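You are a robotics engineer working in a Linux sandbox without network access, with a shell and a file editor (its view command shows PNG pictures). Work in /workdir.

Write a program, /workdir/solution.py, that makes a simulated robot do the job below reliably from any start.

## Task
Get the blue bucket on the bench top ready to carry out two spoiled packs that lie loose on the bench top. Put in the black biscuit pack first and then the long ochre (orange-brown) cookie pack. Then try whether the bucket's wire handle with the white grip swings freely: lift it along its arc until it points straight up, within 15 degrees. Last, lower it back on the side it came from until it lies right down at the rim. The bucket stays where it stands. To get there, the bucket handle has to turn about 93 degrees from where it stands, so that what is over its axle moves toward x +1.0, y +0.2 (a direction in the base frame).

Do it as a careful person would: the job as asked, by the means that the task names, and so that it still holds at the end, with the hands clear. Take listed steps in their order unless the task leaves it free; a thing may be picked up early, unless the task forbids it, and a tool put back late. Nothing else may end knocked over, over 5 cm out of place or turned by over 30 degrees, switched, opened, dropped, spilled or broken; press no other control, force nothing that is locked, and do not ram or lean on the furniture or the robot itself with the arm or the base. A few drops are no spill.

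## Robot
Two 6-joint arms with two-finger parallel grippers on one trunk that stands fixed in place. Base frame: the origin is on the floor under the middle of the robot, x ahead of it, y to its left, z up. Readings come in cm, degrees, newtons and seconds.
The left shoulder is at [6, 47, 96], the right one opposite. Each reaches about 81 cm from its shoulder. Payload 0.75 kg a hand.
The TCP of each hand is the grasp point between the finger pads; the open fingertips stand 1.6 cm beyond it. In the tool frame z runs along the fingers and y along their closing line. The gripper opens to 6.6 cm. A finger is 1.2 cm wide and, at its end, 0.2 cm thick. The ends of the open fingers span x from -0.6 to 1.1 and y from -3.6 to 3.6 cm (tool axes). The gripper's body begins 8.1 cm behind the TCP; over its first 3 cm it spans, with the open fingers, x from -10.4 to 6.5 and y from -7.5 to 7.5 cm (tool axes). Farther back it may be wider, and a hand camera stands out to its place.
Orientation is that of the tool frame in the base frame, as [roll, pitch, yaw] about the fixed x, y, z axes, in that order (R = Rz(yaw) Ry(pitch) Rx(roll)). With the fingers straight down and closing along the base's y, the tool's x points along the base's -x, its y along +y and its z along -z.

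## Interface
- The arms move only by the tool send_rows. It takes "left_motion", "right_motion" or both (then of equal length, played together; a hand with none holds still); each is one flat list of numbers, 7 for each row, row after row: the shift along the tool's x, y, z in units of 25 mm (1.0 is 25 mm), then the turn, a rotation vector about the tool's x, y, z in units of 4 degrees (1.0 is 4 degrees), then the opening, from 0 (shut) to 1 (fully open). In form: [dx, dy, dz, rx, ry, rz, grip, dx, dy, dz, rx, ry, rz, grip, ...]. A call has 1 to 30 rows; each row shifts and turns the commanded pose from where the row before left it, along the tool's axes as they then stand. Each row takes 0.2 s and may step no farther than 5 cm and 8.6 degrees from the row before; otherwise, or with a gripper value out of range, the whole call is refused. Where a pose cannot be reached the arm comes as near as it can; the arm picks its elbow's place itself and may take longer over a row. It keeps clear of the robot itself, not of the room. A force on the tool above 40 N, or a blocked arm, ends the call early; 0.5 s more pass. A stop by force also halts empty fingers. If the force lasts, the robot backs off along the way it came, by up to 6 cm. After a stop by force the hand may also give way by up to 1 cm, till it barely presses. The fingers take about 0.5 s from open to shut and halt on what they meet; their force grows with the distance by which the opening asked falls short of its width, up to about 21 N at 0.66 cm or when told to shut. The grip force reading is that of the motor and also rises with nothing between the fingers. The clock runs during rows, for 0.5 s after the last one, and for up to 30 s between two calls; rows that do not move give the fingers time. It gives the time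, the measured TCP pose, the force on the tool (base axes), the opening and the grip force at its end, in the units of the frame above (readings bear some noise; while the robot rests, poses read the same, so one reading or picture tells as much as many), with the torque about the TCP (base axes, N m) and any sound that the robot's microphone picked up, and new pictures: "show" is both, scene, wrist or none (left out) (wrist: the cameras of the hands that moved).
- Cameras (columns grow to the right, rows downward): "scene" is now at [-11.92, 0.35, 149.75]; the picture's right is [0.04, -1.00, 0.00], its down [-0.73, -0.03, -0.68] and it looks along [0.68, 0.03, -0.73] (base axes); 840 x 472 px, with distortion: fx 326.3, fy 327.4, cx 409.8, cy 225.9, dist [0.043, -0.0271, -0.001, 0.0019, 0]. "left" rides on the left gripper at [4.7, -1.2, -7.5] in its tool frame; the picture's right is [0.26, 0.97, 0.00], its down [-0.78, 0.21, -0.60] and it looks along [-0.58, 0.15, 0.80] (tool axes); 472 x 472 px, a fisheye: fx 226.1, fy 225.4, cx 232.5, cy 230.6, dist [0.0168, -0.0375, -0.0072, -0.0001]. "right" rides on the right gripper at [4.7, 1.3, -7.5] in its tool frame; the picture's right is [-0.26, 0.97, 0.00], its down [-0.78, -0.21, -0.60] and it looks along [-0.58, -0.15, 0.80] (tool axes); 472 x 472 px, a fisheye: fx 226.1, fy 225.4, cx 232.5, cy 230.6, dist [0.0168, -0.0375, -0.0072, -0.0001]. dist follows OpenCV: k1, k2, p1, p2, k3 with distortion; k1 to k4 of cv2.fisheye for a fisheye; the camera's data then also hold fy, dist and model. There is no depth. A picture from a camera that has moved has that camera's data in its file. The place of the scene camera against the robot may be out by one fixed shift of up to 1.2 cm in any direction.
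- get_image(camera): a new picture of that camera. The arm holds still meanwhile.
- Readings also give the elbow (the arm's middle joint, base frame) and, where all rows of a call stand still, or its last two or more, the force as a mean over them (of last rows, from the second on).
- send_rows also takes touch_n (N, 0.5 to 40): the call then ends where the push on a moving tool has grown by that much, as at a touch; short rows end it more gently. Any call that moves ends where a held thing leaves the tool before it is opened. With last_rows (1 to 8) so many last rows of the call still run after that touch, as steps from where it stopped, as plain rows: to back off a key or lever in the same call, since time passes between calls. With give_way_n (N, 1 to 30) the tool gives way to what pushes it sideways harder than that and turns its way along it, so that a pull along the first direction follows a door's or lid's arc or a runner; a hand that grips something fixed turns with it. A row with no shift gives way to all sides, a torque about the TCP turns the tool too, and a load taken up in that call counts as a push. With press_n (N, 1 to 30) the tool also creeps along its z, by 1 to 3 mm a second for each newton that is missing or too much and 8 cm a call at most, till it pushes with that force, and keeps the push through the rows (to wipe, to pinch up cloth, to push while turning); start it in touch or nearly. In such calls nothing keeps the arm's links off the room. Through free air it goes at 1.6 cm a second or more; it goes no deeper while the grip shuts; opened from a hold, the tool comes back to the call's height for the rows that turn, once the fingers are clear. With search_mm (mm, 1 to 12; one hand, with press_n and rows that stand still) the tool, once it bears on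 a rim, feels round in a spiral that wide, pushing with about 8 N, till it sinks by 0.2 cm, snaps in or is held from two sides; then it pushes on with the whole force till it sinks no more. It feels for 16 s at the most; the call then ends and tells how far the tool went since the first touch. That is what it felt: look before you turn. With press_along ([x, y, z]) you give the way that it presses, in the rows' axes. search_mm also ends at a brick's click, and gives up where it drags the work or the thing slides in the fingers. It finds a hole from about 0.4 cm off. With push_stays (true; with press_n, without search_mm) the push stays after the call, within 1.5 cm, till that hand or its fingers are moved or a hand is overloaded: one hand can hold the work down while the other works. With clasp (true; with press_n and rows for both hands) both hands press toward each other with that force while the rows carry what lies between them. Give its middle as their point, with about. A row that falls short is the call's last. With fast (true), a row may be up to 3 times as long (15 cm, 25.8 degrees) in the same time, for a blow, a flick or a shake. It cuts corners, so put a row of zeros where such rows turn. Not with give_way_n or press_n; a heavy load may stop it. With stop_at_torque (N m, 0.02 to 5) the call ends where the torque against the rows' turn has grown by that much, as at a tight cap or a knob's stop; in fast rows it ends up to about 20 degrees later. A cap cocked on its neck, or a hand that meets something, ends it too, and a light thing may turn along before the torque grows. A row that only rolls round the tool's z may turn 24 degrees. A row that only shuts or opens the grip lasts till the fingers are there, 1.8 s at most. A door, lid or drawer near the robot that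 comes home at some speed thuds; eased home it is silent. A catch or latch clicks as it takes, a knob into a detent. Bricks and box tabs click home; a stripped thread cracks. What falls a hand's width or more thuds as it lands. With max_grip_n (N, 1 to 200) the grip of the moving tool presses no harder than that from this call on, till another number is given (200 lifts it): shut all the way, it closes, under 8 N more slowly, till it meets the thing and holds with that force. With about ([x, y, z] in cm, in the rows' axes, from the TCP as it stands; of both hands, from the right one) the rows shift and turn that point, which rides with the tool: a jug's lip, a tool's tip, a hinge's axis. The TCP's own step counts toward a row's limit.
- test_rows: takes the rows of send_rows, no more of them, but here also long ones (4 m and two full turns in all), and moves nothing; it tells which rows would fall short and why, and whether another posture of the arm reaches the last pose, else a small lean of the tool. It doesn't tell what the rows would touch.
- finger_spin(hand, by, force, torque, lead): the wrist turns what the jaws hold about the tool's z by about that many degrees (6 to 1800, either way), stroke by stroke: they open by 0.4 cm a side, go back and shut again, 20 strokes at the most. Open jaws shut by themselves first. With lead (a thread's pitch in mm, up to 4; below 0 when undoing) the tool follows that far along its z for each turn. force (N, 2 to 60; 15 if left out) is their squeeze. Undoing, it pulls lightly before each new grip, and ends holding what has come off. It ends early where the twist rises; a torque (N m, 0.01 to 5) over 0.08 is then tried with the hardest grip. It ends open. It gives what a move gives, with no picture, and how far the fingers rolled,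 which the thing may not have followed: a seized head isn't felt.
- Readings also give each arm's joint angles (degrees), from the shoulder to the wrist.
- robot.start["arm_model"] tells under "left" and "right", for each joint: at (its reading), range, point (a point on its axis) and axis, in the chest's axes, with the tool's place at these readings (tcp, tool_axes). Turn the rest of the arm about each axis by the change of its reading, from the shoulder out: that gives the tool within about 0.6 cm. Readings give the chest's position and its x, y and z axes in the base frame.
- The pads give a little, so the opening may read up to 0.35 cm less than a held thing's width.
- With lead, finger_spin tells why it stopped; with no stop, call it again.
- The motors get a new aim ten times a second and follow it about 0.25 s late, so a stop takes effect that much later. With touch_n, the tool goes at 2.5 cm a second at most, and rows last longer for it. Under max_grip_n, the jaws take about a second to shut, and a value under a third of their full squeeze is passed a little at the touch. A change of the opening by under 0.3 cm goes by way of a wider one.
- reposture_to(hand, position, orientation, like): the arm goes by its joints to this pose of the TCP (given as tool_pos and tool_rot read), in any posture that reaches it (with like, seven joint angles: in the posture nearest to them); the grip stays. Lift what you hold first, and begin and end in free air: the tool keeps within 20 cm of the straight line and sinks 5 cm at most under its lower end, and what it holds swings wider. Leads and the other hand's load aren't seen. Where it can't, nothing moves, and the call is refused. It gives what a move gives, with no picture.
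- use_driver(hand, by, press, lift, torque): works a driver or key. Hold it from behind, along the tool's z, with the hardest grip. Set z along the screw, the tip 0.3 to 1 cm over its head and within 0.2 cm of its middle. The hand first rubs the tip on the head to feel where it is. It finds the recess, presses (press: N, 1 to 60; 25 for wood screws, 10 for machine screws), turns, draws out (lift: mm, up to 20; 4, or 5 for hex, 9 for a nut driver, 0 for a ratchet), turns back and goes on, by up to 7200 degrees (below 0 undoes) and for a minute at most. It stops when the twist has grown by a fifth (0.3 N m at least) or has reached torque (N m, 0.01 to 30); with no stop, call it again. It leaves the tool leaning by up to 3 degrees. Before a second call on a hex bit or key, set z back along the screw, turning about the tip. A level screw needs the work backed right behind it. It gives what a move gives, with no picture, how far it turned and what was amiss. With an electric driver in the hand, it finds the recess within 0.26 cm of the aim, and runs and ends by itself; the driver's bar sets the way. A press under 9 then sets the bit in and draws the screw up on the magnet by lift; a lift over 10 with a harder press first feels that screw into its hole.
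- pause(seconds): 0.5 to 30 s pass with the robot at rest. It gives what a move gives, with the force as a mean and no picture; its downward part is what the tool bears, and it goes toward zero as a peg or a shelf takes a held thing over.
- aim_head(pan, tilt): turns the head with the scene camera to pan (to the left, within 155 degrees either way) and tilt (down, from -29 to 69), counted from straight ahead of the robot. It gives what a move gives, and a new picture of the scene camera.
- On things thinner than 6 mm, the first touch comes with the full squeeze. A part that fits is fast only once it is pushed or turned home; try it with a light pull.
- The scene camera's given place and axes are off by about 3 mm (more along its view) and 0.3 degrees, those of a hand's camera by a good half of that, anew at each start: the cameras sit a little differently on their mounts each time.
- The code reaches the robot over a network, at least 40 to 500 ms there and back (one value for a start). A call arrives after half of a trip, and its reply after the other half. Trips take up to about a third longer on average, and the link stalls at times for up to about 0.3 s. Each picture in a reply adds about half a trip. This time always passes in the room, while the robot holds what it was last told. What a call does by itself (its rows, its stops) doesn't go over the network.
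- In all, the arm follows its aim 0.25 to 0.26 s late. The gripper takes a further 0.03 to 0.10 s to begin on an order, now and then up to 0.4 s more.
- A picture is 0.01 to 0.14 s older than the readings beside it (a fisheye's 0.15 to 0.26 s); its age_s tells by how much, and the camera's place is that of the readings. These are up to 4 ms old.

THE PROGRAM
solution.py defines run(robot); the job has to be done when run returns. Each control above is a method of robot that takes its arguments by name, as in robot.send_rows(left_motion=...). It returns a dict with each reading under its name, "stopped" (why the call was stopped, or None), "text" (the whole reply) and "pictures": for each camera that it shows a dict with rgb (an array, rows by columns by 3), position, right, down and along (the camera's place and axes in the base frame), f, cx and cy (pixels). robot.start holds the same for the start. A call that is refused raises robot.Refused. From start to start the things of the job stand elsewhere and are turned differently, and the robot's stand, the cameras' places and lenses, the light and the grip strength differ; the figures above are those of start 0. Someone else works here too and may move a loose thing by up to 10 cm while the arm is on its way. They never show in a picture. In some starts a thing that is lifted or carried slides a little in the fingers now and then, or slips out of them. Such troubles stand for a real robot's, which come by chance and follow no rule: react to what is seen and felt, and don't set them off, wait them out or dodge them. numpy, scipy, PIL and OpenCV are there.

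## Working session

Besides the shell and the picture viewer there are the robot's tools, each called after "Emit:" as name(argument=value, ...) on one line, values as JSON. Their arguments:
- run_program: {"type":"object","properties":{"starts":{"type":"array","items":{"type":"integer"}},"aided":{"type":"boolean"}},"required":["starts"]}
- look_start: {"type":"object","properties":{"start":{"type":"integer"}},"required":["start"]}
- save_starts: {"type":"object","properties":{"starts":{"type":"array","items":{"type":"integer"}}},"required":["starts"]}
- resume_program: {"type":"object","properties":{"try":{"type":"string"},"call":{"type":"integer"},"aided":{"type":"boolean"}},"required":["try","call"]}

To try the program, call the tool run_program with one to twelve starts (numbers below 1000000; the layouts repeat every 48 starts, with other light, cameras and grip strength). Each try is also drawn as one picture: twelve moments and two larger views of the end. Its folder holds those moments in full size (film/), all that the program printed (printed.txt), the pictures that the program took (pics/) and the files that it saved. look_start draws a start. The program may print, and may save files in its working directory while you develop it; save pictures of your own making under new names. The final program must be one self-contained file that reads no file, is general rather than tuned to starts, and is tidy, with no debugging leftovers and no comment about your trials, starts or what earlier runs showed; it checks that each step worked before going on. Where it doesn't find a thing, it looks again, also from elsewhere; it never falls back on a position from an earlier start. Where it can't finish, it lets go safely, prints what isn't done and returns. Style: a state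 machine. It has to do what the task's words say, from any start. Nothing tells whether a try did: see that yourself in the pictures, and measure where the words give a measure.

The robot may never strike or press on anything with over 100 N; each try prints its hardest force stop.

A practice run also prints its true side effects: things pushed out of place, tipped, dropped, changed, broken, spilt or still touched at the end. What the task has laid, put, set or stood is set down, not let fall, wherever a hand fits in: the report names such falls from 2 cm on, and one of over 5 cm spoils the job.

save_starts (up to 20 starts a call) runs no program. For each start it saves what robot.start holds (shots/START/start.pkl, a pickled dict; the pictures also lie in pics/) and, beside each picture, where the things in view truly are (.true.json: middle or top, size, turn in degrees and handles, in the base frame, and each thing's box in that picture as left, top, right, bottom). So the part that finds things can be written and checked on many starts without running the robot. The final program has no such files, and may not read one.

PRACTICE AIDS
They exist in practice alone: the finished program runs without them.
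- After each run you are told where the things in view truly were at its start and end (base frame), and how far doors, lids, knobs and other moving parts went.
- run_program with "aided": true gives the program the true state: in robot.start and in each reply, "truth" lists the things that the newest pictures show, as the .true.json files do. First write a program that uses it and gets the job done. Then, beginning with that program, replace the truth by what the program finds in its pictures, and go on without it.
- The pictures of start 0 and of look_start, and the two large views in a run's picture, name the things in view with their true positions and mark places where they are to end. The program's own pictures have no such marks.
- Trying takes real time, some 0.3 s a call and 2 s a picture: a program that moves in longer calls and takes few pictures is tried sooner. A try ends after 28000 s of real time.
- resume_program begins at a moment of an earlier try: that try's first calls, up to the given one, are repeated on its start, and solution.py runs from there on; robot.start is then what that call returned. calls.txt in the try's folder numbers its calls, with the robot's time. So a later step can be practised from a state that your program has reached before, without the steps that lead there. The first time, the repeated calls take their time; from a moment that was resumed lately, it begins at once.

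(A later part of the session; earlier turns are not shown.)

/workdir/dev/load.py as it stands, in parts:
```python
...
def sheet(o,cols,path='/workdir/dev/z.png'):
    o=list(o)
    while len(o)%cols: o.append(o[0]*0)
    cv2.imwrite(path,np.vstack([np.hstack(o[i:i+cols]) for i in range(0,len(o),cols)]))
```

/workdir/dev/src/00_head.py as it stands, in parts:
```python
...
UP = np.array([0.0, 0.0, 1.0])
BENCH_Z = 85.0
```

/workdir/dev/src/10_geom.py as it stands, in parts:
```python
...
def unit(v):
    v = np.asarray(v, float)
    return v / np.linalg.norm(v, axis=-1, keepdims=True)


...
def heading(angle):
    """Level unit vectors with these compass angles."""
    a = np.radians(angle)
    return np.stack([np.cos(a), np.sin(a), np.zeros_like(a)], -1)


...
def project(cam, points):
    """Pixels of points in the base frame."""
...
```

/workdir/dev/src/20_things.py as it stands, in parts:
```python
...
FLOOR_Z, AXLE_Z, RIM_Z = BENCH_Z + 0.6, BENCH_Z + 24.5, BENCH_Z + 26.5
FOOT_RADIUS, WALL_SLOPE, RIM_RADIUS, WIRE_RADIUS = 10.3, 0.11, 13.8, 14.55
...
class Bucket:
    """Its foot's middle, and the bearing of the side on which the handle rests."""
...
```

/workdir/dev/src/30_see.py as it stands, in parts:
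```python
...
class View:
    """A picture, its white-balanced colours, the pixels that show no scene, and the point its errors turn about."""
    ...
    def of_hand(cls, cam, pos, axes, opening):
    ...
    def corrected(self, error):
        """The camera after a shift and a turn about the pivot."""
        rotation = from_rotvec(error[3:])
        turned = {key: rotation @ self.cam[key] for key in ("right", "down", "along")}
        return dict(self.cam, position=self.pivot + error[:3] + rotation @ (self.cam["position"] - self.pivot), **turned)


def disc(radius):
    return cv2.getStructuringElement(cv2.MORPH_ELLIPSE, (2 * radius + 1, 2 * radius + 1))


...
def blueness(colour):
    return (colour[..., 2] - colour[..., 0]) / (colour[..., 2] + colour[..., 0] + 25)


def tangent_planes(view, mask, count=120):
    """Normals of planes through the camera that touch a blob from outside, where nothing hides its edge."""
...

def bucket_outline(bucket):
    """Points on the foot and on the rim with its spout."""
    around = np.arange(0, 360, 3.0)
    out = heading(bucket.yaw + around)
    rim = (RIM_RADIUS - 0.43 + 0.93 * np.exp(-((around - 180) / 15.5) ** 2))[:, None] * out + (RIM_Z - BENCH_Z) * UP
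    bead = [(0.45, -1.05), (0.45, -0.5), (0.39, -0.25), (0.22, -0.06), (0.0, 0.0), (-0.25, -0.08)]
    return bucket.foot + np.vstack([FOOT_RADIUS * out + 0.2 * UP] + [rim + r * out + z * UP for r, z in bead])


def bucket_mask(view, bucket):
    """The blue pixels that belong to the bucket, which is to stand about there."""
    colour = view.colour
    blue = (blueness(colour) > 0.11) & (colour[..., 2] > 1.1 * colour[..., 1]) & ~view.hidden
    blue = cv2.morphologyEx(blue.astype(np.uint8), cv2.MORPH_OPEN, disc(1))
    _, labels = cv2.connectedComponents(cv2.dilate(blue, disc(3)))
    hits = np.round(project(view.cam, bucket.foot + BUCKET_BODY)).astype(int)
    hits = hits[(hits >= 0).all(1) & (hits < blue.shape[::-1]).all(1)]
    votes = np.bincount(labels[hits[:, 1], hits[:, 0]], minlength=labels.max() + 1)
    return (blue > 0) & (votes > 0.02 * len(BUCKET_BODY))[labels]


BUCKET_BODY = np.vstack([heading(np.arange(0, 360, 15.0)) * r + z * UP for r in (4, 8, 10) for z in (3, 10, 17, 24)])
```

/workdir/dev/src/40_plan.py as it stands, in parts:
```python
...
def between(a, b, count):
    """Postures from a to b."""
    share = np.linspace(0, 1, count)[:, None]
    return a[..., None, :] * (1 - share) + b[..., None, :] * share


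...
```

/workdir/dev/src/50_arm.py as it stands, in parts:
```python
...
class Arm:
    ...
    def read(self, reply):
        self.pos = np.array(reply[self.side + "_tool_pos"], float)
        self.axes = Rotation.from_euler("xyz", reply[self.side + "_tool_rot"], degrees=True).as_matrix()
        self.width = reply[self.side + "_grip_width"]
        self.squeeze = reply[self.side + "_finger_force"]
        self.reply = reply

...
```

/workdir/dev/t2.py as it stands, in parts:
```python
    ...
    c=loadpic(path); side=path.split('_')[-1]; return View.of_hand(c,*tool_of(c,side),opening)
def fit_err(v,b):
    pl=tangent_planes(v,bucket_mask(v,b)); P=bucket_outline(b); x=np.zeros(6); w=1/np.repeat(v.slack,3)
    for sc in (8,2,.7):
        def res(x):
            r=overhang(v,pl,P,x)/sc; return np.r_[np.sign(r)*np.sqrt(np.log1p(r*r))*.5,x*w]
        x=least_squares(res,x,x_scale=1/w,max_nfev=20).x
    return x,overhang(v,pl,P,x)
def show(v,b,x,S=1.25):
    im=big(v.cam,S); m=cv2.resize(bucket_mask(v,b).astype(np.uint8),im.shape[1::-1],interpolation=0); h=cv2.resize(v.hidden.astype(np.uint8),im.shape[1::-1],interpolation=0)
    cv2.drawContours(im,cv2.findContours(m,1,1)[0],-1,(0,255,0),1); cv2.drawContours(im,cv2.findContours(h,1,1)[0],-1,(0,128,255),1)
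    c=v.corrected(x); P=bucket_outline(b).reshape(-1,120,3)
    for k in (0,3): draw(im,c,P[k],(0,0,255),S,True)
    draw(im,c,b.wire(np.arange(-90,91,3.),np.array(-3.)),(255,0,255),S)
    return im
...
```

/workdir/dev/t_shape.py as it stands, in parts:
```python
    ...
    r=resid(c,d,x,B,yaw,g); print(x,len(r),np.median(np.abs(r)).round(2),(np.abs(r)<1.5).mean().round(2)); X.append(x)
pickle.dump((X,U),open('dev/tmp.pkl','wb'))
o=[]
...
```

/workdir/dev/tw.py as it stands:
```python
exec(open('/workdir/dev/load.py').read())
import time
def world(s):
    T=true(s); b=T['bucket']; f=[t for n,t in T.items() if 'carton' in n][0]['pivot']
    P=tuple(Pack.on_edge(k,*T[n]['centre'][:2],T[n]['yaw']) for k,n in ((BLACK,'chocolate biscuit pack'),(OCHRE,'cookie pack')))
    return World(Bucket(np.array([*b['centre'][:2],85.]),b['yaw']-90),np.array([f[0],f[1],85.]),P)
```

Emit:
run_program(starts=[11,20,5], aided=true)

```text
start 11: the program ran to its end; ended at 174 s after 100 calls; force stops 0; side effects: none; picture: runs/013_start11/film.png
truly, at the start (base frame, cm): chocolate biscuit pack middle [44.7, -32.7, 88.7], turned 9.0 degrees; bucket middle [42.2, -3.2, 98.2], turned 179.0 degrees; cookie pack middle [41.6, 25.6, 88.3], turned 75.0 degrees; bucket handle middle [42.4, 10.1, 108.8], turned to 93.0 degrees (shut 93.0, open -93.0); stock carton left flap middle [58.8, -57.0, 108.6], turned to 52.3 degrees (shut -90.0, open 60.0)
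truly, at the end (base frame, cm): chocolate biscuit pack middle [44.7, -32.7, 88.7], turned 9.0 degrees; bucket middle [42.2, -3.2, 98.2], turned 179.0 degrees; cookie pack middle [41.6, 25.6, 88.3], turned 75.0 degrees; bucket handle middle [42.4, 10.1, 108.8], turned to 93.0 degrees (shut 93.0, open -93.0); stock carton left flap middle [58.8, -57.0, 108.6], turned to 52.3 degrees (shut -90.0, open 60.0)
truly, parts that move: bucket handle turns from 93 (shut) to -93 (open) degrees: 93 at the start, 93 to 93 on the way, 93 at the end; stock carton left flap turns from -90 (shut) to 60 (open) degrees: 52.3 at the start, 52.3 to 52.3 on the way, 52.3 at the end; clear key slides from 0 (shut) to 3 (open) mm: -0 at the start, -0 to -0 on the way, -0 at the end; print key slides from 0 (shut) to 3 (open) mm: -0 at the start, -0 to -0 on the way, -0 at the end; station power switch turns from -12 (shut) to 12 (open) degrees: 12 at the start, 12 to 12 on the way, 12 at the end; label roll lid turns from 0 (shut) to 93 (open) degrees: -0 at the start, -0 to -0 on the way, -0 at the end; spray bottle trigger turns from 0 (shut) to 20 (open) degrees: -0 at the start, -0 to -0 on the way, -0 at the end; stock carton back flap turns from -90 (shut) to 60 (open) degrees: 38.2 at the start, 38.2 to 38.2 on the way, 38.2 at the end
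0.0 q [-25. -14. 124. -26.  43.  99.] 
6 left t 43.3 p [ 35.79  20.69 104.47] err [ 0.18 -0.01 -0.77] f [6.5, -8.6, 0.4] w 6.6 0.0 q [-54. -17. 125.  48.  34.  34.] 
7 left t 48.9 p [46.21 24.53 99.86] err [-0.09  0.06  0.12] f [-14.8, 4.3, -3.9] w 6.6 0.0 q [-19.  13.  88. -25.  70.  92.] 
8 left t 53.5 p [ 48.3   25.23 103.45] err [ 0.22 -0.2  -1.27] f [15.1, -4.1, 1.4] w 6.6 0.0 q [-17.  -0. 109. -47.  37. 129.] 
9 left t 59.0 p [ 43.61  20.26 119.83] err [ 0.05  0.14 -0.04] f [-6.7, 8.4, -7.5] w 6.6 0.0 q [-46.   2.  70.  25.  77.  93.] 
10 left t 67.8 p [ 28.11  12.34 103.81] err [ 0.28  0.04 -0.6 ] f [8.2, -5.3, 1.7] w 6.6 0.1 q [-39.  -4. 111. -49.  58.   6.] 
11 left t 75.6 p [ 43.71  15.11 115.15] err [-0.01  0.01 -0.06] f [-11.0, 14.2, -10.7] w 6.6 0.1 q [-49.  17.  53.  22.  91.  71.] 
12 left t 80.2 p [ 46.69  19.46 108.05] err [ 0.3  -0.28 -1.31] f [13.3, -9.1, 3.9] w 6.6 0.2 q [-30.   0.  96. -15.  43. 104.] 
1 right t 95.2 p [ 48.41 -27.09 103.84] err [ 0.06 -0.11  0.22] f [0.1, -0.6, 4.6] w 6.6 0.0 q [  4.   6. 115.  87.  57. 153.] 
2 right t 99.9 p [ 49.2  -30.91 103.2 ] err [ 0.34 -0.06 -1.  ] f [14.5, 0.1, -3.1] w 6.6 0.1 q [ 11.  -5. 129. 119.  26. 130.] 
3 right t 105.5 p [ 52.38 -21.41 122.51] err [-0.   -0.15 -0.03] f [-11.5, -2.3, -5.9] w 6.6 0.0 q [ 13.   6.  78.  64.  56. 129.] 
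4 right t 117.0 p [ 25.98 -20.6  107.84] err [ 0.11  0.4  -0.58] f [6.0, 10.4, 3.3] w 6.6 0.1 q [ 63. -18. 108. -17.  72.   1.] 
5 right t 125.1 p [ 48.22 -31.09 103.19] err [-0.37 -0.11  0.26] f [-3.8, 0.0, 3.8] w 6.6 0.1 q [  11.   -4.  112.   38.   38. -147.] 
6 right t 130.3 p [ 37.15 -26.02 110.73] err [ 0.13  0.07 -1.16] f [4.4, 2.0, -6.7] w 6.6 0.1 q [ 38. -18. 107. -10.  57. -69.] 
7 right t 135.5 p [ 25.41 -23.52 110.53] err [-0.06 -0.06 -0.07] f [-3.4, -8.4, -6.3] w 6.6 0.2 q [ 58. -15.  98. -11.  89.   1.] 
8 right t 141.5 p [ 40.26 -27.36  98.5 ] err [-0.01  0.02  0.31] f [-1.1, 0.5, 6.1] w 6.6 0.0 q [ 17.  -6. 119.  38.  47. -98.] 
9 right t 148.9 p [ 33.32 -17.26 120.47] err [-0.11  0.22 -0.27] f [-1.3, -10.9, -6.6] w 6.6 0.1 q [ 74.  -6.  93. -67.  82. -51.] 
10 right t 158.3 p [ 18.47  -9.19 110.59] err [-0.02  0.01  0.05] f [-0.1, 0.3, 5.8] w 6.6 0.1 q [67. -8. 95. 10. 70. 64.] 
11 right t 164.3 p [ 29.45 -23.62 108.6 ] err [ 0.27  0.33 -0.8 ] f [9.4, 7.0, 2.8] w 6.6 0.0 q [ 34. -11.  99.  18.  85. -42.] 
12 right t 169.1 p [ 38.89 -24.33 104.76] err [-0.18 -0.03  0.27] f [-1.7, 0.1, 6.0] w 6.6 0.1 q [  20.  -11.  115.   40.   52. -100.]

start 20: the program ran to its end; ended at 173 s after 99 calls; force stops 0; side effects: none; picture: runs/013_start20/film.png
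truly, at the start (base frame, cm): chocolate biscuit pack middle [25.8, -34.0, 88.7], turned 96.0 degrees; bucket middle [47.4, -2.0, 98.2], turned -92.0 degrees; cookie pack middle [44.1, 25.7, 88.3], turned -57.0 degrees; bucket handle middle [34.1, -1.5, 108.8], turned to 93.0 degrees (shut 93.0, open -93.0); stock carton left flap middle [53.8, -42.0, 108.6], turned to 52.3 degrees (shut -90.0, open 60.0); clear key middle [64.0, 44.5, 93.3], slid to -0.0 (shut 0.0, open 0.3); print key middle [64.0, 49.5, 93.3], slid to -0.0 (shut 0.0, open 0.3)
truly, at the end (base frame, cm): chocolate biscuit pack middle [25.8, -34.0, 88.7], turned 96.0 degrees; bucket middle [47.4, -2.0, 98.2], turned -92.0 degrees; cookie pack middle [44.1, 25.7, 88.3], turned -57.0 degrees; bucket handle middle [34.1, -1.5, 108.8], turned to 93.0 degrees (shut 93.0, open -93.0); stock carton left flap middle [53.8, -42.0, 108.6], turned to 52.3 degrees (shut -90.0, open 60.0); clear key middle [64.0, 44.5, 93.3], slid to -0.0 (shut 0.0, open 0.3); print key middle [64.0, 49.5, 93.3], slid to -0.0 (shut 0.0, open 0.3)
truly, parts that move: bucket handle turns from 93 (shut) to -93 (open) degrees: 93 at the start, 93 to 93 on the way, 93 at the end; stock carton left flap turns from -90 (shut) to 60 (open) degrees: 52.3 at the start, 52.3 to 52.3 on the way, 52.3 at the end; clear key slides from 0 (shut) to 3 (open) mm: -0 at the start, -0 to -0 on the way, -0 at the end; print key slides from 0 (shut) to 3 (open) mm: -0 at the start, -0 to -0 on the way, -0 at the end; station power switch turns from -12 (shut) to 12 (open) degrees: 12 at the start, 12 to 12 on the way, 12 at the end; label roll lid turns from 0 (shut) to 93 (open) degrees: -0 at the start, -0 to -0 on the way, -0 at the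 end; spray bottle trigger turns from 0 (shut) to 20 (open) degrees: -0 at the start, -0 to -0 on the way, -0 at the end; stock carton back flap turns from -90 (shut) to 60 (open) degrees: 38.2 at the start, 38.2 to 38.2 on the way, 38.2 at the end
.0 q [-62.  -2. 105. -10.  26. -41.] 
6 left t 44.4 p [36.34 24.52 98.6 ] err [ 0.35 -0.05 -0.77] f [11.0, -6.1, -1.4] w 6.59 0.0 q [-22.  -7. 120. -37.  51.  73.] 
7 left t 49.3 p [46.11 24.5  99.71] err [-0.19  0.03 -0.03] f [-13.0, 3.2, -3.4] w 6.59 0.1 q [-19.  13.  88. -25.  70.  91.] 
8 left t 54.6 p [ 48.41  25.34 103.63] err [ 0.33 -0.09 -1.09] f [13.0, -3.5, 0.0] w 6.59 0.1 q [-16.  -0. 109. -47.  37. 129.] 
9 left t 60.5 p [ 43.51  20.07 119.42] err [-0.05 -0.05 -0.45] f [-7.6, 10.6, -9.3] w 6.59 0.0 q [-46.   2.  70.  25.  76.  93.] 
10 left t 65.7 p [ 52.66  27.2  110.44] err [-0.02  0.03  0.31] f [-0.5, -0.9, 4.3] w 6.59 0.1 q [-20.   2.  89. -10.  46.  99.] 
11 left t 71.1 p [ 60.49  23.58 108.41] err [-0.05 -0.09 -0.21] f [-14.2, 3.4, -2.1] w 6.59 0.1 q [-12.  20.  76. -51.  47. 158.] 
12 left t 75.7 p [ 61.41  17.05 104.92] err [ 0.03  0.15 -0.38] f [-18.8, 4.7, -2.7] w 6.59 0.1 q [-16.  34.  59. -54.  59. 149.] 
1 right t 88.6 p [ 30.82 -16.1  110.99] err [-0.03 -0.17  0.22] f [0.6, -1.3, 5.5] w 6.59 0.0 q [ 22.   1. 124. 101.  85.  -4.] 
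2 right t 96.4 p [ 25.9  -15.38 108.89] err [-0.07 -0.16 -0.04] f [-6.6, -9.5, -5.3] w 6.59 0.0 q [50. -7. 95. 16. 78. 17.] 
3 right t 102.4 p [ 23.42  -6.2  116.05] err [ 0.11  0.45 -1.6 ] f [3.6, 4.3, -1.9] w 6.59 0.1 q [ 66. -11.  95.   2.  50.  99.] 
4 right t 109.4 p [ 28.49 -17.45 105.85] err [-0.2  -0.02 -0.04] f [-5.1, -10.0, -5.5] w 6.59 0.0 q [ 62.  -0.  92. -18.  86.  17.] 
5 right t 116.0 p [ 38.96 -23.21 112.42] err [ 0.15  0.36 -0.75] f [6.5, 11.4, 3.5] w 6.59 0.0 q [ 54. -18. 117. -60.  47. -44.] 
6 right t 122.2 p [ 26.05 -20.84 107.47] err [ 0.18  0.16 -0.95] f [1.9, 2.4, -6.4] w 6.59 0.0 q [ 62. -18. 109. -17.  72.  -0.] 
7 right t 126.9 p [ 26.41 -18.35 102.38] err [ 0.11  0.03 -0.23] f [4.3, 7.6, 4.5] w 6.59 0.0 q [ 63. -18. 121. -20.  50.   6.] 
8 right t 132.7 p [ 37.02 -25.96 110.96] err [ 0.    0.13 -0.93] f [1.5, 1.9, -7.1] w 6.59 0.1 q [ 39. -19. 107. -10.  57. -69.] 
9 right t 143.9 p [ 41.51 -18.48 122.07] err [-0.17  0.1   0.33] f [-0.9, -1.8, 5.1] w 6.59 0.1 q [ 22. -13. 111.  96.  42.  56.] 
10 right t 151.1 p [ 19.29  -9.28 108.19] err [ 0.13  0.25 -0.96] f [3.7, 12.1, 2.2] w 6.59 0.1 q [ 74. -18. 116. -12.  38.  78.] 
11 right t 159.9 p [ 33.19 -17.44 120.57] err [-0.24  0.04 -0.17] f [-1.5, -11.4, -5.8] w 6.59 0.0 q [ 75.  -6.  93. -67.  83. -51.] 
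12 right t 168.5 p [ 18.69  -8.82 109.43] err [ 0.2   0.38 -1.11] f [5.6, 14.1, 5.9] w 6.59 0.0 q [67. -6. 94. 10. 70. 65.]

start 5: the program ran to its end; ended at 149 s after 98 calls; force stops 0; side effects: none; picture: runs/013_start5/film.png
truly, at the start (base frame, cm): chocolate biscuit pack middle [36.3, -25.0, 88.7], turned 140.0 degrees; bucket middle [39.5, 6.1, 98.2], turned -89.0 degrees; cookie pack middle [45.5, 26.5, 88.3], turned -7.0 degrees; bucket handle middle [26.2, 5.9, 108.8], turned to 93.0 degrees (shut 93.0, open -93.0); stock carton left flap middle [58.8, -42.0, 108.6], turned to 52.3 degrees (shut -90.0, open 60.0)
truly, at the end (base frame, cm): chocolate biscuit pack middle [36.3, -25.0, 88.7], turned 140.0 degrees; bucket middle [39.5, 6.1, 98.2], turned -89.0 degrees; cookie pack middle [45.5, 26.5, 88.3], turned -7.0 degrees; bucket handle middle [26.2, 5.9, 108.8], turned to 93.0 degrees (shut 93.0, open -93.0); stock carton left flap middle [58.8, -42.0, 108.6], turned to 52.3 degrees (shut -90.0, open 60.0); clear key middle [69.0, 44.5, 93.3], slid to -0.0 (shut 0.0, open 0.3); print key middle [69.0, 49.5, 93.3], slid to -0.0 (shut 0.0, open 0.3)
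truly, parts that move: bucket handle turns from 93 (shut) to -93 (open) degrees: 93 at the start, 93 to 93 on the way, 93 at the end; stock carton left flap turns from -90 (shut) to 60 (open) degrees: 52.3 at the start, 52.3 to 52.3 on the way, 52.3 at the end; clear key slides from 0 (shut) to 3 (open) mm: -0 at the start, -0 to -0 on the way, -0 at the end; print key slides from 0 (shut) to 3 (open) mm: -0 at the start, -0 to -0 on the way, -0 at the end; station power switch turns from -12 (shut) to 12 (open) degrees: 12 at the start, 12 to 12 on the way, 12 at the end; stock carton back flap turns from -90 (shut) to 60 (open) degrees: 38.2 at the start, 38.2 to 38.2 on the way, 38.2 at the end
 0.1 q [ -7. -16. 116. -30.  48. 115.] 
6 left t 36.1 p [ 42.18  31.76 101.16] err [0.09 0.1  0.37] f [1.8, 1.3, 6.6] w 6.59 0.1 q [-14. -15. 128. -39.  29. 114.] 
7 left t 40.7 p [ 42.41  29.84 104.85] err [ 0.17 -0.05 -0.31] f [7.3, -3.3, 1.9] w 6.59 0.0 q [ -9. -15. 128. -71.  37. 159.] 
8 left t 46.5 p [ 40.    30.5  100.62] err [-0.08 -0.03  0.04] f [-13.9, -1.2, -1.5] w 6.59 0.0 q [ -2.  12. 101. -50.  90.  96.] 
9 left t 53.9 p [ 43.93  19.72 118.32] err [ 0.37 -0.4  -1.55] f [1.1, -0.1, -6.5] w 6.59 0.0 q [-46.   4.  70.  25.  77.  93.] 
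10 left t 58.5 p [ 42.53  30.01 106.01] err [ 0.25 -0.16 -0.68] f [11.4, -7.0, 4.0] w 6.59 0.1 q [-24. -18. 121.  -3.  30. 115.] 
11 left t 64.6 p [35.69 33.67 97.73] err [-0.1  -0.02 -0.04] f [-10.8, -2.7, -0.1] w 6.59 0.1 q [  5.   9. 116. -53.  91. 118.] 
12 left t 71.1 p [ 32.33  27.88 106.35] err [ 0.03  0.08 -0.94] f [2.8, -2.1, -4.6] w 6.59 0.1 q [-35. -13. 104.  -1.  79.  59.] 
1 right t 81.4 p [ 30.75 -15.95 110.97] err [-0.1  -0.02  0.2 ] f [1.6, -0.3, 5.2] w 6.59 0.0 q [ 22.   1. 124. 101.  85.  -4.] 
2 right t 86.8 p [ 24.92 -15.2  110.44] err [ 0.26  0.12 -1.21] f [1.6, 0.3, -6.5] w 6.59 0.2 q [ 34.  -5. 102.  52.  85. -12.] 
3 right t 91.3 p [ 19.25  -8.05 100.47] err [ 0.17  0.12 -0.98] f [10.1, 10.5, -1.2] w 6.59 0.1 q [ 53.  -7. 128.  76.  41. -27.] 
4 right t 97.1 p [ 30.57 -24.03 100.84] err [-0.05 -0.   -0.96] f [1.9, 2.0, -7.3] w 6.59 0.1 q [ 27. -10. 116.  31.  68. -81.] 
5 right t 102.2 p [ 31.82 -17.66 106.37] err [ 0.01 -0.07 -1.33] f [0.5, 1.8, -7.0] w 6.59 0.0 q [ 63. -13. 113. -38.  54. -17.] 
6 right t 106.8 p [ 25.87 -20.79 107.36] err [ 0.    0.21 -1.06] f [0.9, 2.2, -7.8] w 6.59 0.0 q [ 63. -18. 109. -17.  71.   0.] 
7 right t 115.3 p [ 37.03  -6.42 122.25] err [-0.29  0.17 -0.37] f [-6.0, -6.4, -2.5] w 6.59 0.0 q [ 44.  -7. 105. 111.  25.  49.] 
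8 right t 122.4 p [ 23.19  -8.9  111.2 ] err [-0.04 -0.05 -0.24] f [-8.8, -11.1, -8.4] w 6.59 0.1 q [52.  6. 77. 30. 91. 19.] 
9 right t 127.3 p [ 28.97 -17.55 113.81] err [ 0.24  0.4  -0.83] f [9.4, 10.1, 8.8] w 6.59 0.0 q [ 45.  -9.  88.  13.  82. -31.] 
10 right t 131.5 p [ 29.83 -11.91 105.78] err [-0.06 -0.08  0.12] f [-0.4, 0.4, 5.5] w 6.59 0.1 q [ 44.  -3. 100.  30.  62. -39.] 
11 right t 138.1 p [ 33.4  -16.82 119.41] err [-0.03  0.66 -1.33] f [2.5, 0.8, -7.2] w 6.59 0.1 q [ 74.  -4.  93. -67.  83. -51.] 
12 right t 144.6 p [ 37.06 -23.41 102.6 ] err [ 0.02 -0.08  0.27] f [1.7, 0.8, 4.9] w 6.59 0.2 q [ 19.  -2. 107.  40.  69. -99.]
```

View /workdir/dev/z.png

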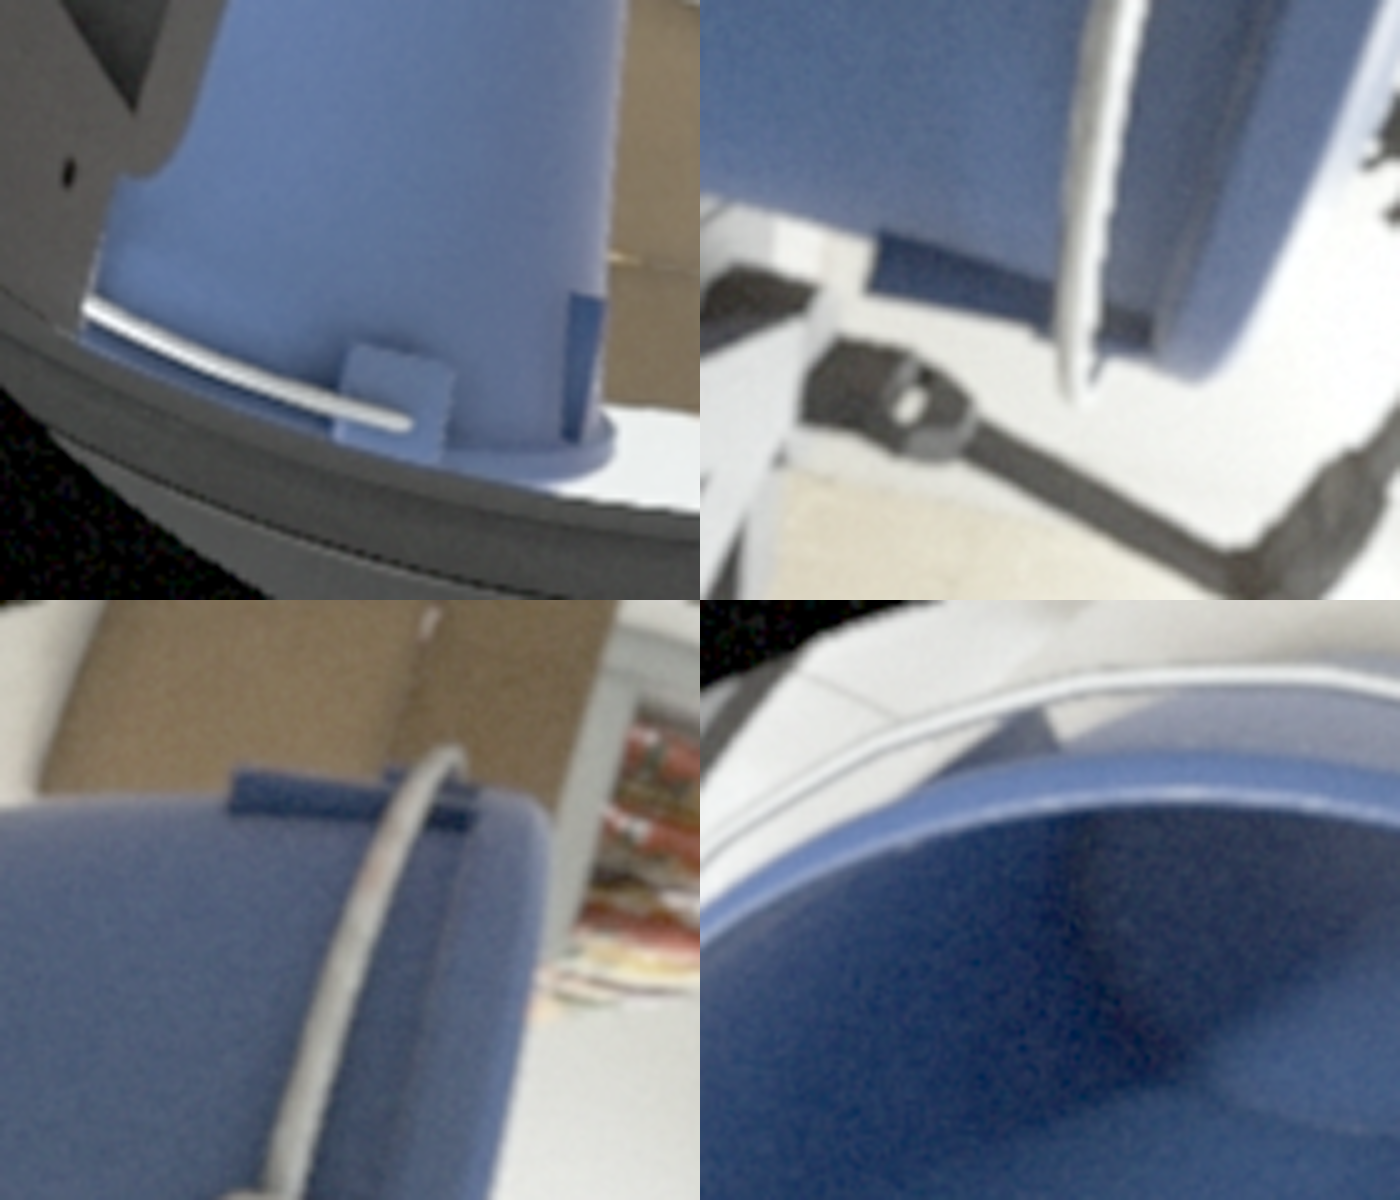

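```bash
cd /workdir && python3 - <<'E'
p='dev/src/30_see.py'; s=open(p).read()
a=s.index('def bucket_outline'); s=s[:a]+'''def bucket_outline(bucket):
    """Points on the foot, on the rim with its spout, and on the ribs and lugs under the rim."""
    around = np.arange(0, 360, 3.0)
    out = heading(bucket.yaw + around)
    rim = (RIM_RADIUS - 0.43 + 0.93 * np.exp(-((around - 180) / 15.5) ** 2))[:, None] * out + (RIM_Z - BENCH_Z) * UP
    bead = [(0.45, -1.05), (0.45, -0.5), (0.39, -0.25), (0.22, -0.06), (0.0, 0.0), (-0.25, -0.08)]
    ribs = 13.4 * heading(bucket.yaw + np.array([45, 135, -45, -135])) + 20.8 * UP
    lugs = 14.0 * heading(bucket.yaw + np.array([84, 96, -84, -96])) + 22.7 * UP
    rings = [FOOT_RADIUS * out + 0.2 * UP] + [rim + r * out + z * UP for r, z in bead]
    return bucket.foot + np.vstack(rings + [ribs, lugs])


def silhouette(cam, points):
    """The pixels whose sight lines meet the convex hull of the points, about."""
    local = (points - cam["position"]) @ np.array([cam["right"], cam["down"], cam["along"]]).T
    flat = (local[:, :2] / np.maximum(local[:, 2:], 0.2 * np.linalg.norm(local, axis=1, keepdims=True))).astype(np.float32)
    hull = unit(np.column_stack([cv2.convexHull(flat)[:, 0], np.ones(len(cv2.convexHull(flat)))]))
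    rim = between(hull, np.roll(hull, -1, 0), 12).reshape(-1, 3) @ np.array([cam["right"], cam["down"], cam["along"]])
    mask = np.zeros(cam["rgb"].shape[:2], np.uint8)
    return cv2.fillPoly(mask, [np.round(project(cam, cam["position"] + 50 * rim)).astype(np.int32)], 1)


def blobs_within(mask, region, least=25):
    """The blobs of a mask that lie mostly in a region."""
    count, labels = cv2.connectedComponents(mask.astype(np.uint8))
    size, within = (np.bincount(labels.ravel(), w, count) for w in (None, (region > 0).ravel()))
    return (mask > 0) & ((size >= least) & (within > 0.6 * size))[labels]


def blue_mask(view):
    colour = view.colour
    blue = (blueness(colour) > 0.11) & (colour[..., 2] > 1.1 * colour[..., 1]) & ~view.hidden
    return cv2.morphologyEx(blue.astype(np.uint8), cv2.MORPH_OPEN, disc(1))
'''
open(p,'w').write(s)
p='dev/t2.py'; s=open(p).read()
s=s.replace('''    pl=tangent_planes(v,bucket_mask(v,b)); P=bucket_outline(b); x=np.zeros(6); w=1/np.repeat(v.slack,3)
    for sc in (8,2,.7):
''','''    P=bucket_outline(b); x=np.zeros(6); w=1/np.repeat(v.slack,3)
    for sc,m in ((8,20),(2,6),(.7,0)):
        if m: pl=tangent_planes(v,bucket_mask(v,b,x,m))
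''').replace("def fit_err","def bucket_mask(v,b,x,m=6): return blobs_within(blue_mask(v),cv2.dilate(silhouette(v.corrected(x),bucket_outline(b)),disc(m)))\ndef fit_err").replace("bucket_mask(v,b).astype","bucket_mask(v,b,x).astype").replace("bucket_outline(b).reshape","bucket_outline(b)[:840].reshape")
open(p,'w').write(s)
E
cat > dev/t3.py <<'E'
exec(open('/workdir/dev/t2.py').read())
out={}
for s in (11,20,5):
    log,foot,yaw=pickle.load(open(f'runs/013_start{s}/views.pkl','rb')); b=Bucket(foot,yaw); o=[]
    for k,L in enumerate(log):
        v=replace(View.of_hand(L['cam'],L['pos'],L['axes'],6.6),slack=(1.5,5)); x,r=fit_err(v,b); L['x']=x; L['n']=(abs(r)<1).sum()
        print(s,L['side'],L['q'].round(),'shift',x[:3],'rot',x[3:],'tool',x[:3]@L['axes'],x[3:]@L['axes'],len(r),(abs(r)<1).mean().round(2)); o.append(show(v,b,x,1))
    out[s]=(log,foot,yaw)
    if s==11: sheet(o[:8]+o[12:20],4)
pickle.dump(out,open('dev/tmp.pkl','wb'))
E
python3 dev/t3.py
```

```text
11 left [ -54.  -18.  127. -112.   25.  -14.] shift [0.7  0.24 0.8 ] rot [-2.37 -0.18  4.81] tool [-0.04 -1.07 -0.19] [ 4.88 -1.98 -1.06] 73 0.82
11 left [ -22.   10.  101. -105.   27. -119.] shift [2.51 3.44 1.85] rot [-5.38 -0.66 -0.42] tool [ 4.26 -1.29 -1.28] [-4.18  1.9  -2.91] 76 0.91
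11 left [-52.  -9. 105. -70.  24. -47.] shift [0.97 0.59 0.9 ] rot [-1.13  1.34  0.91] tool [-0.53 -1.25 -0.51] [ 0.9  -0.08 -1.75] 113 0.72
11 left [-48. -14. 107.  21.  67.  32.] shift [-0.28  0.13 -0.06] rot [-0.37  3.82 -0.7 ] tool [ 0.15 -0.26 -0.09] [ 3.89 -0.27  0.27] 82 0.95
11 left [-25. -14. 124. -26.  43.  99.] shift [0.16 0.27 0.83] rot [-3.01  0.    0.18] tool [-0.    0.44 -0.76] [-1.19 -2.55 -1.06] 97 0.8
11 left [-54. -17. 125.  48.  34.  34.] shift [ 0.1   1.34 -0.23] rot [0.21 2.73 2.04] tool [ 1.21 -0.62 -0.16] [ 2.76  0.69 -1.88] 86 0.85
11 left [-19.  13.  88. -25.  70.  92.] shift [ 0.43 -0.12  0.89] rot [-4.51  0.12 -0.82] tool [-0.35  0.56 -0.75] [-0.7  -4.49  0.59] 106 0.91
11 left [-17.  -0. 109. -47.  37. 129.] shift [0.46 0.93 1.28] rot [-2.15 -0.16  0.28] tool [ 0.54  1.02 -1.17] [-1.36 -1.3  -1.09] 93 0.77
11 left [-46.   2.  70.  25.  77.  93.] shift [-0.07  0.95 -0.9 ] rot [-1.88  4.96 -0.49] tool [ 0.22 -1.15  0.58] [ 2.1  -4.75 -1.17] 87 0.95
11 left [-39.  -4. 111. -49.  58.   6.] shift [-0.07  0.25  0.76] rot [-4.78 -0.47  1.19] tool [ 0.04 -0.4  -0.69] [ 4.11 -2.74  0.22] 59 0.97
11 left [-49.  17.  53.  22.  91.  71.] shift [ 0.11  1.05 -1.21] rot [-2.85  4.72 -1.35] tool [ 0.71 -0.87  1.15] [ 2.86 -4.91 -0.05] 75 0.77
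11 left [-30.   0.  96. -15.  43. 104.] shift [-0.12  0.47  0.87] rot [-1.79  0.52 -0.31] tool [ 0.2   0.32 -0.93] [-0.68 -1.52 -0.87] 81 0.67
11 right [  4.   6. 115.  87.  57. 153.] shift [-0.47  0.96  0.11] rot [-0.76  1.17  2.87] tool [-0.8  -0.34  0.62] [-1.07 -3.   -0.16] 102 0.78
11 right [ 11.  -5. 129. 119.  26. 130.] shift [-0.2   0.79 -0.29] rot [ 0.56 -0.21  1.6 ] tool [-0.79  0.03  0.36] [ 0.8 -1.5 -0.2] 16 0.88
11 right [ 13.   6.  78.  64.  56. 129.] shift [-1.49  0.97 -0.34] rot [-2.97  0.26  0.  ] tool [-0.8 -1.6  0.3] [-1.16 -2.54 -1.04] 96 0.81
11 right [ 63. -18. 108. -17.  72.   1.] shift [ 0.85 -0.19 -0.25] rot [-2.49 -0.81 -0.95] tool [-0.08 -0.73  0.53] [ 1.91  2.01 -0.21] 70 0.86
11 right [  11.   -4.  112.   38.   38. -147.] shift [-0.5   0.86 -0.41] rot [-1.5   2.3   0.67] tool [-0.98  0.11  0.44] [-2.68 -0.89 -0.15] 60 0.87
11 right [ 38. -18. 107. -10.  57. -69.] shift [ 0.92  0.13 -0.29] rot [-2.42  1.06  0.35] tool [ 0.23 -0.57  0.75] [-1.88  1.35 -1.33] 68 0.9
11 right [ 58. -15.  98. -11.  89.   1.] shift [ 0.54 -0.22 -0.51] rot [-2.27 -1.17 -1.34] tool [-0.04 -0.46  0.62] [2.37 1.46 0.77] 94 0.96
11 right [ 17.  -6. 119.  38.  47. -98.] shift [0.13 0.46 0.58] rot [-3.31  2.28  1.99] tool [-0.68 -0.28 -0.18] [-3.39  2.69 -1.18] 61 0.97
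11 right [ 74.  -6.  93. -67.  82. -51.] shift [0.73 0.4  0.23] rot [-1.32 -0.25 -2.26] tool [-0.01 -0.67  0.55] [-1.54  2.1  -0.34] 94 0.83
11 right [67. -8. 95. 10. 70. 64.] shift [ 0.93 -0.12 -0.69] rot [-3.07 -0.28 -1.  ] tool [-0.92 -0.43  0.57] [ 3.09 -0.63  0.76] 73 0.99
11 right [ 34. -11.  99.  18.  85. -42.] shift [0.43 0.18 0.05] rot [-3.4   1.48 -0.47] tool [-0.3  -0.37 -0.03] [-0.35  3.52  1.2 ] 75 0.95
11 right [  20.  -11.  115.   40.   52. -100.] shift [-0.    0.05 -0.76] rot [-0.12  2.3   1.06] tool [0.4  0.28 0.58] [-2.42 -0.39  0.65] 96 0.86
20 left [ -53.    8.   74.    0.   23. -146.] shift [ 0.33 -0.3   1.02] rot [-0.33  2.88  1.26] tool [ 0.87 -0.67  0.17] [-0.33 -1.55 -2.74] 89 0.72
20 left [-57. -12. 114. -47.  33. -47.] shift [0.5  0.31 1.35] rot [-2.46  2.24  1.83] tool [-0.26 -1.08 -0.97] [ 2.24  0.37 -3.04] 82 0.84
20 left [-69.  13.  73.   6.  57. -89.] shift [0.24 0.14 1.06] rot [-2.72  4.15  0.78] tool [-0.38 -0.58 -0.85] [ 0.95  3.34 -3.63] 62 0.9
20 left [-48. -13. 107.  22.  66.  31.] shift [-0.23  0.26  0.52] rot [-3.8   3.33  0.13] tool [ 0.24  0.07 -0.57] [ 3.56 -2.96 -2.03] 74 0.97
20 left [-62.  -2. 105. -10.  26. -41.] shift [-0.43  0.18  0.33] rot [-2.63  0.32  1.69] tool [ 0.23 -0.24 -0.47] [ 1.56 -1.79 -2.06] 90 0.86
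20 left [-22.  -7. 120. -37.  51.  73.] shift [0.39 0.1  1.09] rot [-4.36  0.36  2.63] tool [-0.63  0.4  -0.89] [-0.36 -4.14 -2.96] 117 0.91
20 left [-19.  13.  88. -25.  70.  91.] shift [0.19 0.06 0.5 ] rot [-5.65  0.81  1.83] tool [-0.1   0.23 -0.47] [-1.41 -5.43 -2.11] 98 0.87
20 left [-16.  -0. 109. -47.  37. 129.] shift [0.48 1.03 0.38] rot [-5.48  0.74  2.58] tool [ 0.93  0.41 -0.64] [-3.2 -2.2 -4.7] 85 0.69
20 left [-46.   2.  70.  25.  76.  93.] shift [-0.09 -0.31  0.21] rot [-2.78  2.3  -1.58] tool [-0.18  0.28 -0.2 ] [-0.72 -3.81 -0.71] 113 0.83
20 left [-20.   2.  89. -10.  46.  99.] shift [0.7  0.33 0.86] rot [-3.79  0.29 -0.52] tool [ 0.54  0.97 -0.33] [-1.37 -3.01 -1.95] 80 0.86
20 left [-12.  20.  76. -51.  47. 158.] shift [0.61 0.9  1.57] rot [-3.17  0.1   0.93] tool [ 1.07  1.08 -1.15] [-2.53 -0.13 -2.13] 72 0.99
20 left [-16.  34.  59. -54.  59. 149.] shift [2.03 2.7  1.87] rot [7.85 3.45 0.18] tool [ 2.6   1.21 -2.59] [ 8.36  1.8  -0.66] 68 0.62
20 right [ 22.   1. 124. 101.  85.  -4.] shift [0.23 0.07 0.77] rot [-0.62 -4.47 -0.11] tool [0.21 0.77 0.11] [ 1.45 -0.49 -4.24] 93 0.73
20 right [50. -7. 95. 16. 78. 17.] shift [-0.12  0.23  0.35] rot [-0.89  0.64  1.12] tool [-0.05  0.36 -0.24] [ 0.3   1.33 -0.78] 79 0.86
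20 right [ 66. -11.  95.   2.  50.  99.] shift [-0.48  0.37 -0.66] rot [-2.93 -1.99  1.93] tool [ 0.5  -0.48  0.57] [ 1.82 -1.01 -3.46] 88 0.77
20 right [ 62.  -0.  92. -18.  86.  17.] shift [-0.51 -0.15 -0.27] rot [-1.61 -0.51  1.11] tool [0.48 0.33 0.13] [ 1.32  0.44 -1.47] 31 0.97
20 right [ 54. -18. 117. -60.  47. -44.] shift [-0.04 -0.2   0.27] rot [-2.79  0.48 -1.45] tool [ 0.27 -0.09 -0.19] [-2.02  1.77 -1.7 ] 84 0.87
20 right [ 62. -18. 109. -17.  72.  -0.] shift [0.04 0.09 0.28] rot [-2.3   1.06  0.92] tool [-0.18 -0.08 -0.23] [-0.38  2.15 -1.58] 88 0.97
20 right [ 63. -18. 121. -20.  50.   6.] shift [-0.09 -0.17 -0.46] rot [-1.07 -0.04  0.35] tool [0.37 0.13 0.3 ] [ 0.19  0.79 -0.78] 93 0.92
20 right [ 39. -19. 107. -10.  57. -69.] shift [-0.1  -0.05  0.  ] rot [-1.72  0.8   0.56] tool [ 0.01  0.09 -0.07] [-1.39  0.76 -1.19] 89 0.92
20 right [ 22. -13. 111.  96.  42.  56.] shift [ 0.31 -0.03  0.22] rot [-0.49 -1.59  1.55] tool [0.08 0.36 0.11] [ 1.26  0.88 -1.68] 116 0.84
20 right [ 74. -18. 116. -12.  38.  78.] shift [0.31 0.3  0.25] rot [-2.11  0.09  0.4 ] tool [-0.35  0.33  0.11] [ 1.84  0.66 -0.88] 63 0.89
20 right [ 75.  -6.  93. -67.  83. -51.] shift [0.19 0.08 0.09] rot [-2.31  1.43 -1.79] tool [ 0.04 -0.18  0.13] [-2.64  1.02 -1.61] 82 0.93
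20 right [67. -6. 94. 10. 70. 65.] shift [0.29 0.33 0.96] rot [-1.4   1.36  1.08] tool [-0.3   0.69 -0.74] [ 1.38  1.7  -0.42] 68 0.82
5 left [-48. -17.  91. -44.  72. -81.] shift [ 0.85 -0.77  0.86] rot [-1.09  4.72  2.13] tool [ 0.05 -1.43 -0.02] [ 0.9   2.02 -4.81] 88 0.73
5 left [-18. -17. 113. -36.  83.  49.] shift [ 0.69 -0.59  0.77] rot [-2.97  2.2   1.97] tool [-1.12  0.09 -0.4 ] [ 2.29 -2.59 -2.37] 88 0.89
5 left [-33.   2.  71.   1.  61. 154.] shift [-0.22 -0.68  0.03] rot [-2.03  2.9   1.07] tool [-0.16  0.69  0.1 ] [-0.78 -1.87 -3.09] 111 0.79
5 left [-15.  -7. 105. -26.  56. 104.] shift [ 0.44 -0.04  0.19] rot [-4.9  2.   2.1] tool [0.07 0.47 0.  ] [-0.93 -3.65 -4.27] 90 0.83
5 left [ -7. -16. 116. -30.  48. 115.] shift [ 0.47 -0.7   1.14] rot [-2.64  1.45  2.04] tool [-0.73  1.17 -0.32] [-0.25 -1.05 -3.47] 80 0.94
5 left [-14. -15. 128. -39.  29. 114.] shift [ 0.02  1.26 -0.27] rot [-5.03  1.53  2.  ] tool [ 1.23 -0.15 -0.38] [-0.78 -2.62 -4.92] 71 0.65
5 left [ -9. -15. 128. -71.  37. 159.] shift [ 0.58 -0.1   1.  ] rot [-3.59  1.43  2.47] tool [-0.03  1.15 -0.1 ] [-1.85 -0.22 -4.19] 94 0.78
5 left [ -2.  12. 101. -50.  90.  96.] shift [ 0.39 -0.26  0.95] rot [-2.95  1.26  3.56] tool [-0.94  0.1  -0.47] [-1.31 -4.04 -2.22] 99 0.89
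5 left [-46.   4.  70.  25.  77.  93.] shift [ 0.04 -0.51 -0.32] rot [-2.83  1.6  -0.41] tool [-0.46  0.24  0.3 ] [-0.77 -2.81 -1.5 ] 52 0.62
5 left [-24. -18. 121.  -3.  30. 115.] shift [0.18 0.55 0.06] rot [-5.42  1.03  1.5 ] tool [ 0.53 -0.21 -0.11] [-2.27 -1.82 -4.93] 32 0.75
5 left [  5.   9. 116. -53.  91. 118.] shift [ 0.56 -0.16  0.94] rot [-2.54  0.23  3.84] tool [-0.93  0.38 -0.48] [-2.98 -3.25 -1.34] 120 0.79
5 left [-35. -13. 104.  -1.  79.  59.] shift [ 0.33 -0.59  0.06] rot [-2.74  1.69  0.83] tool [-0.56  0.37  0.06] [ 1.38 -2.69 -1.39] 89 0.87
5 right [ 22.   1. 124. 101.  85.  -4.] shift [ 1.1  -1.43  1.94] rot [ 4.31  4.7  -6.32] tool [ 0.46  2.21 -1.39] [-7.94 -2.9   3.01] 102 0.92
5 right [ 34.  -5. 102.  52.  85. -12.] shift [-0.02 -1.26  1.37] rot [ 2.78  3.65 -3.11] tool [ 0.65  0.52 -1.67] [-4.1  -2.03  3.13] 58 0.74
5 right [ 53.  -7. 128.  76.  41. -27.] shift [ 0.22 -1.05 -1.08] rot [ 8.51  2.82 -5.59] tool [ 0.35 -1.44 -0.35] [-7.62 -6.22  3.84] 50 0.46
5 right [ 27. -10. 116.  31.  68. -81.] shift [ 0.69 -0.36  1.13] rot [ 4.87  4.92 -4.65] tool [-0.17 -0.62 -1.21] [-1.47 -5.57  6.04] 80 0.95
5 right [ 63. -13. 113. -38.  54. -17.] shift [ 0.59 -1.03 -0.28] rot [ 2.76  6.31 -3.71] tool [ 1.14 -0.2   0.4 ] [-5.37  0.16  5.69] 60 0.85
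5 right [ 63. -18. 109. -17.  71.   0.] shift [ 0.19 -0.82  0.83] rot [ 1.96  6.78 -3.06] tool [ 0.43 -0.76 -0.79] [-5.89  2.17  4.44] 66 0.89
5 right [ 44.  -7. 105. 111.  25.  49.] shift [ 0.47 -2.23  0.89] rot [ 6.12  5.32 -2.86] tool [ 0.44  1.53 -1.86] [-3.96  2.42  7.24] 113 0.62
5 right [52.  6. 77. 30. 91. 19.] shift [-0.56 -1.51  4.58] rot [-0.31  4.45 -0.49] tool [ 1.7   1.47 -4.3 ] [-2.36  3.13  2.18] 68 0.57
5 right [ 45.  -9.  88.  13.  82. -31.] shift [ 0.3  -0.39  1.04] rot [ 3.11  5.98 -1.78] tool [-0.12 -0.36 -1.08] [-5.35 -1.66  4.15] 87 0.9
5 right [ 44.  -3. 100.  30.  62. -39.] shift [ 0.34 -0.94  0.84] rot [ 4.23  5.39 -2.89] tool [ 0.2  -0.36 -1.24] [-4.01 -3.44  5.23] 94 0.93
5 right [ 74.  -4.  93. -67.  83. -51.] shift [-0.02 -1.56 -0.7 ] rot [ 3.49  3.66 -1.47] tool [0.65 1.53 0.43] [-2.97 -2.79  3.33] 84 0.68
5 right [ 19.  -2. 107.  40.  69. -99.] shift [ 0.81 -0.58  1.34] rot [ 5.32  4.56 -4.6 ] tool [-0.21 -0.8  -1.45] [ 0.65 -5.68  6.13] 100 0.92
```

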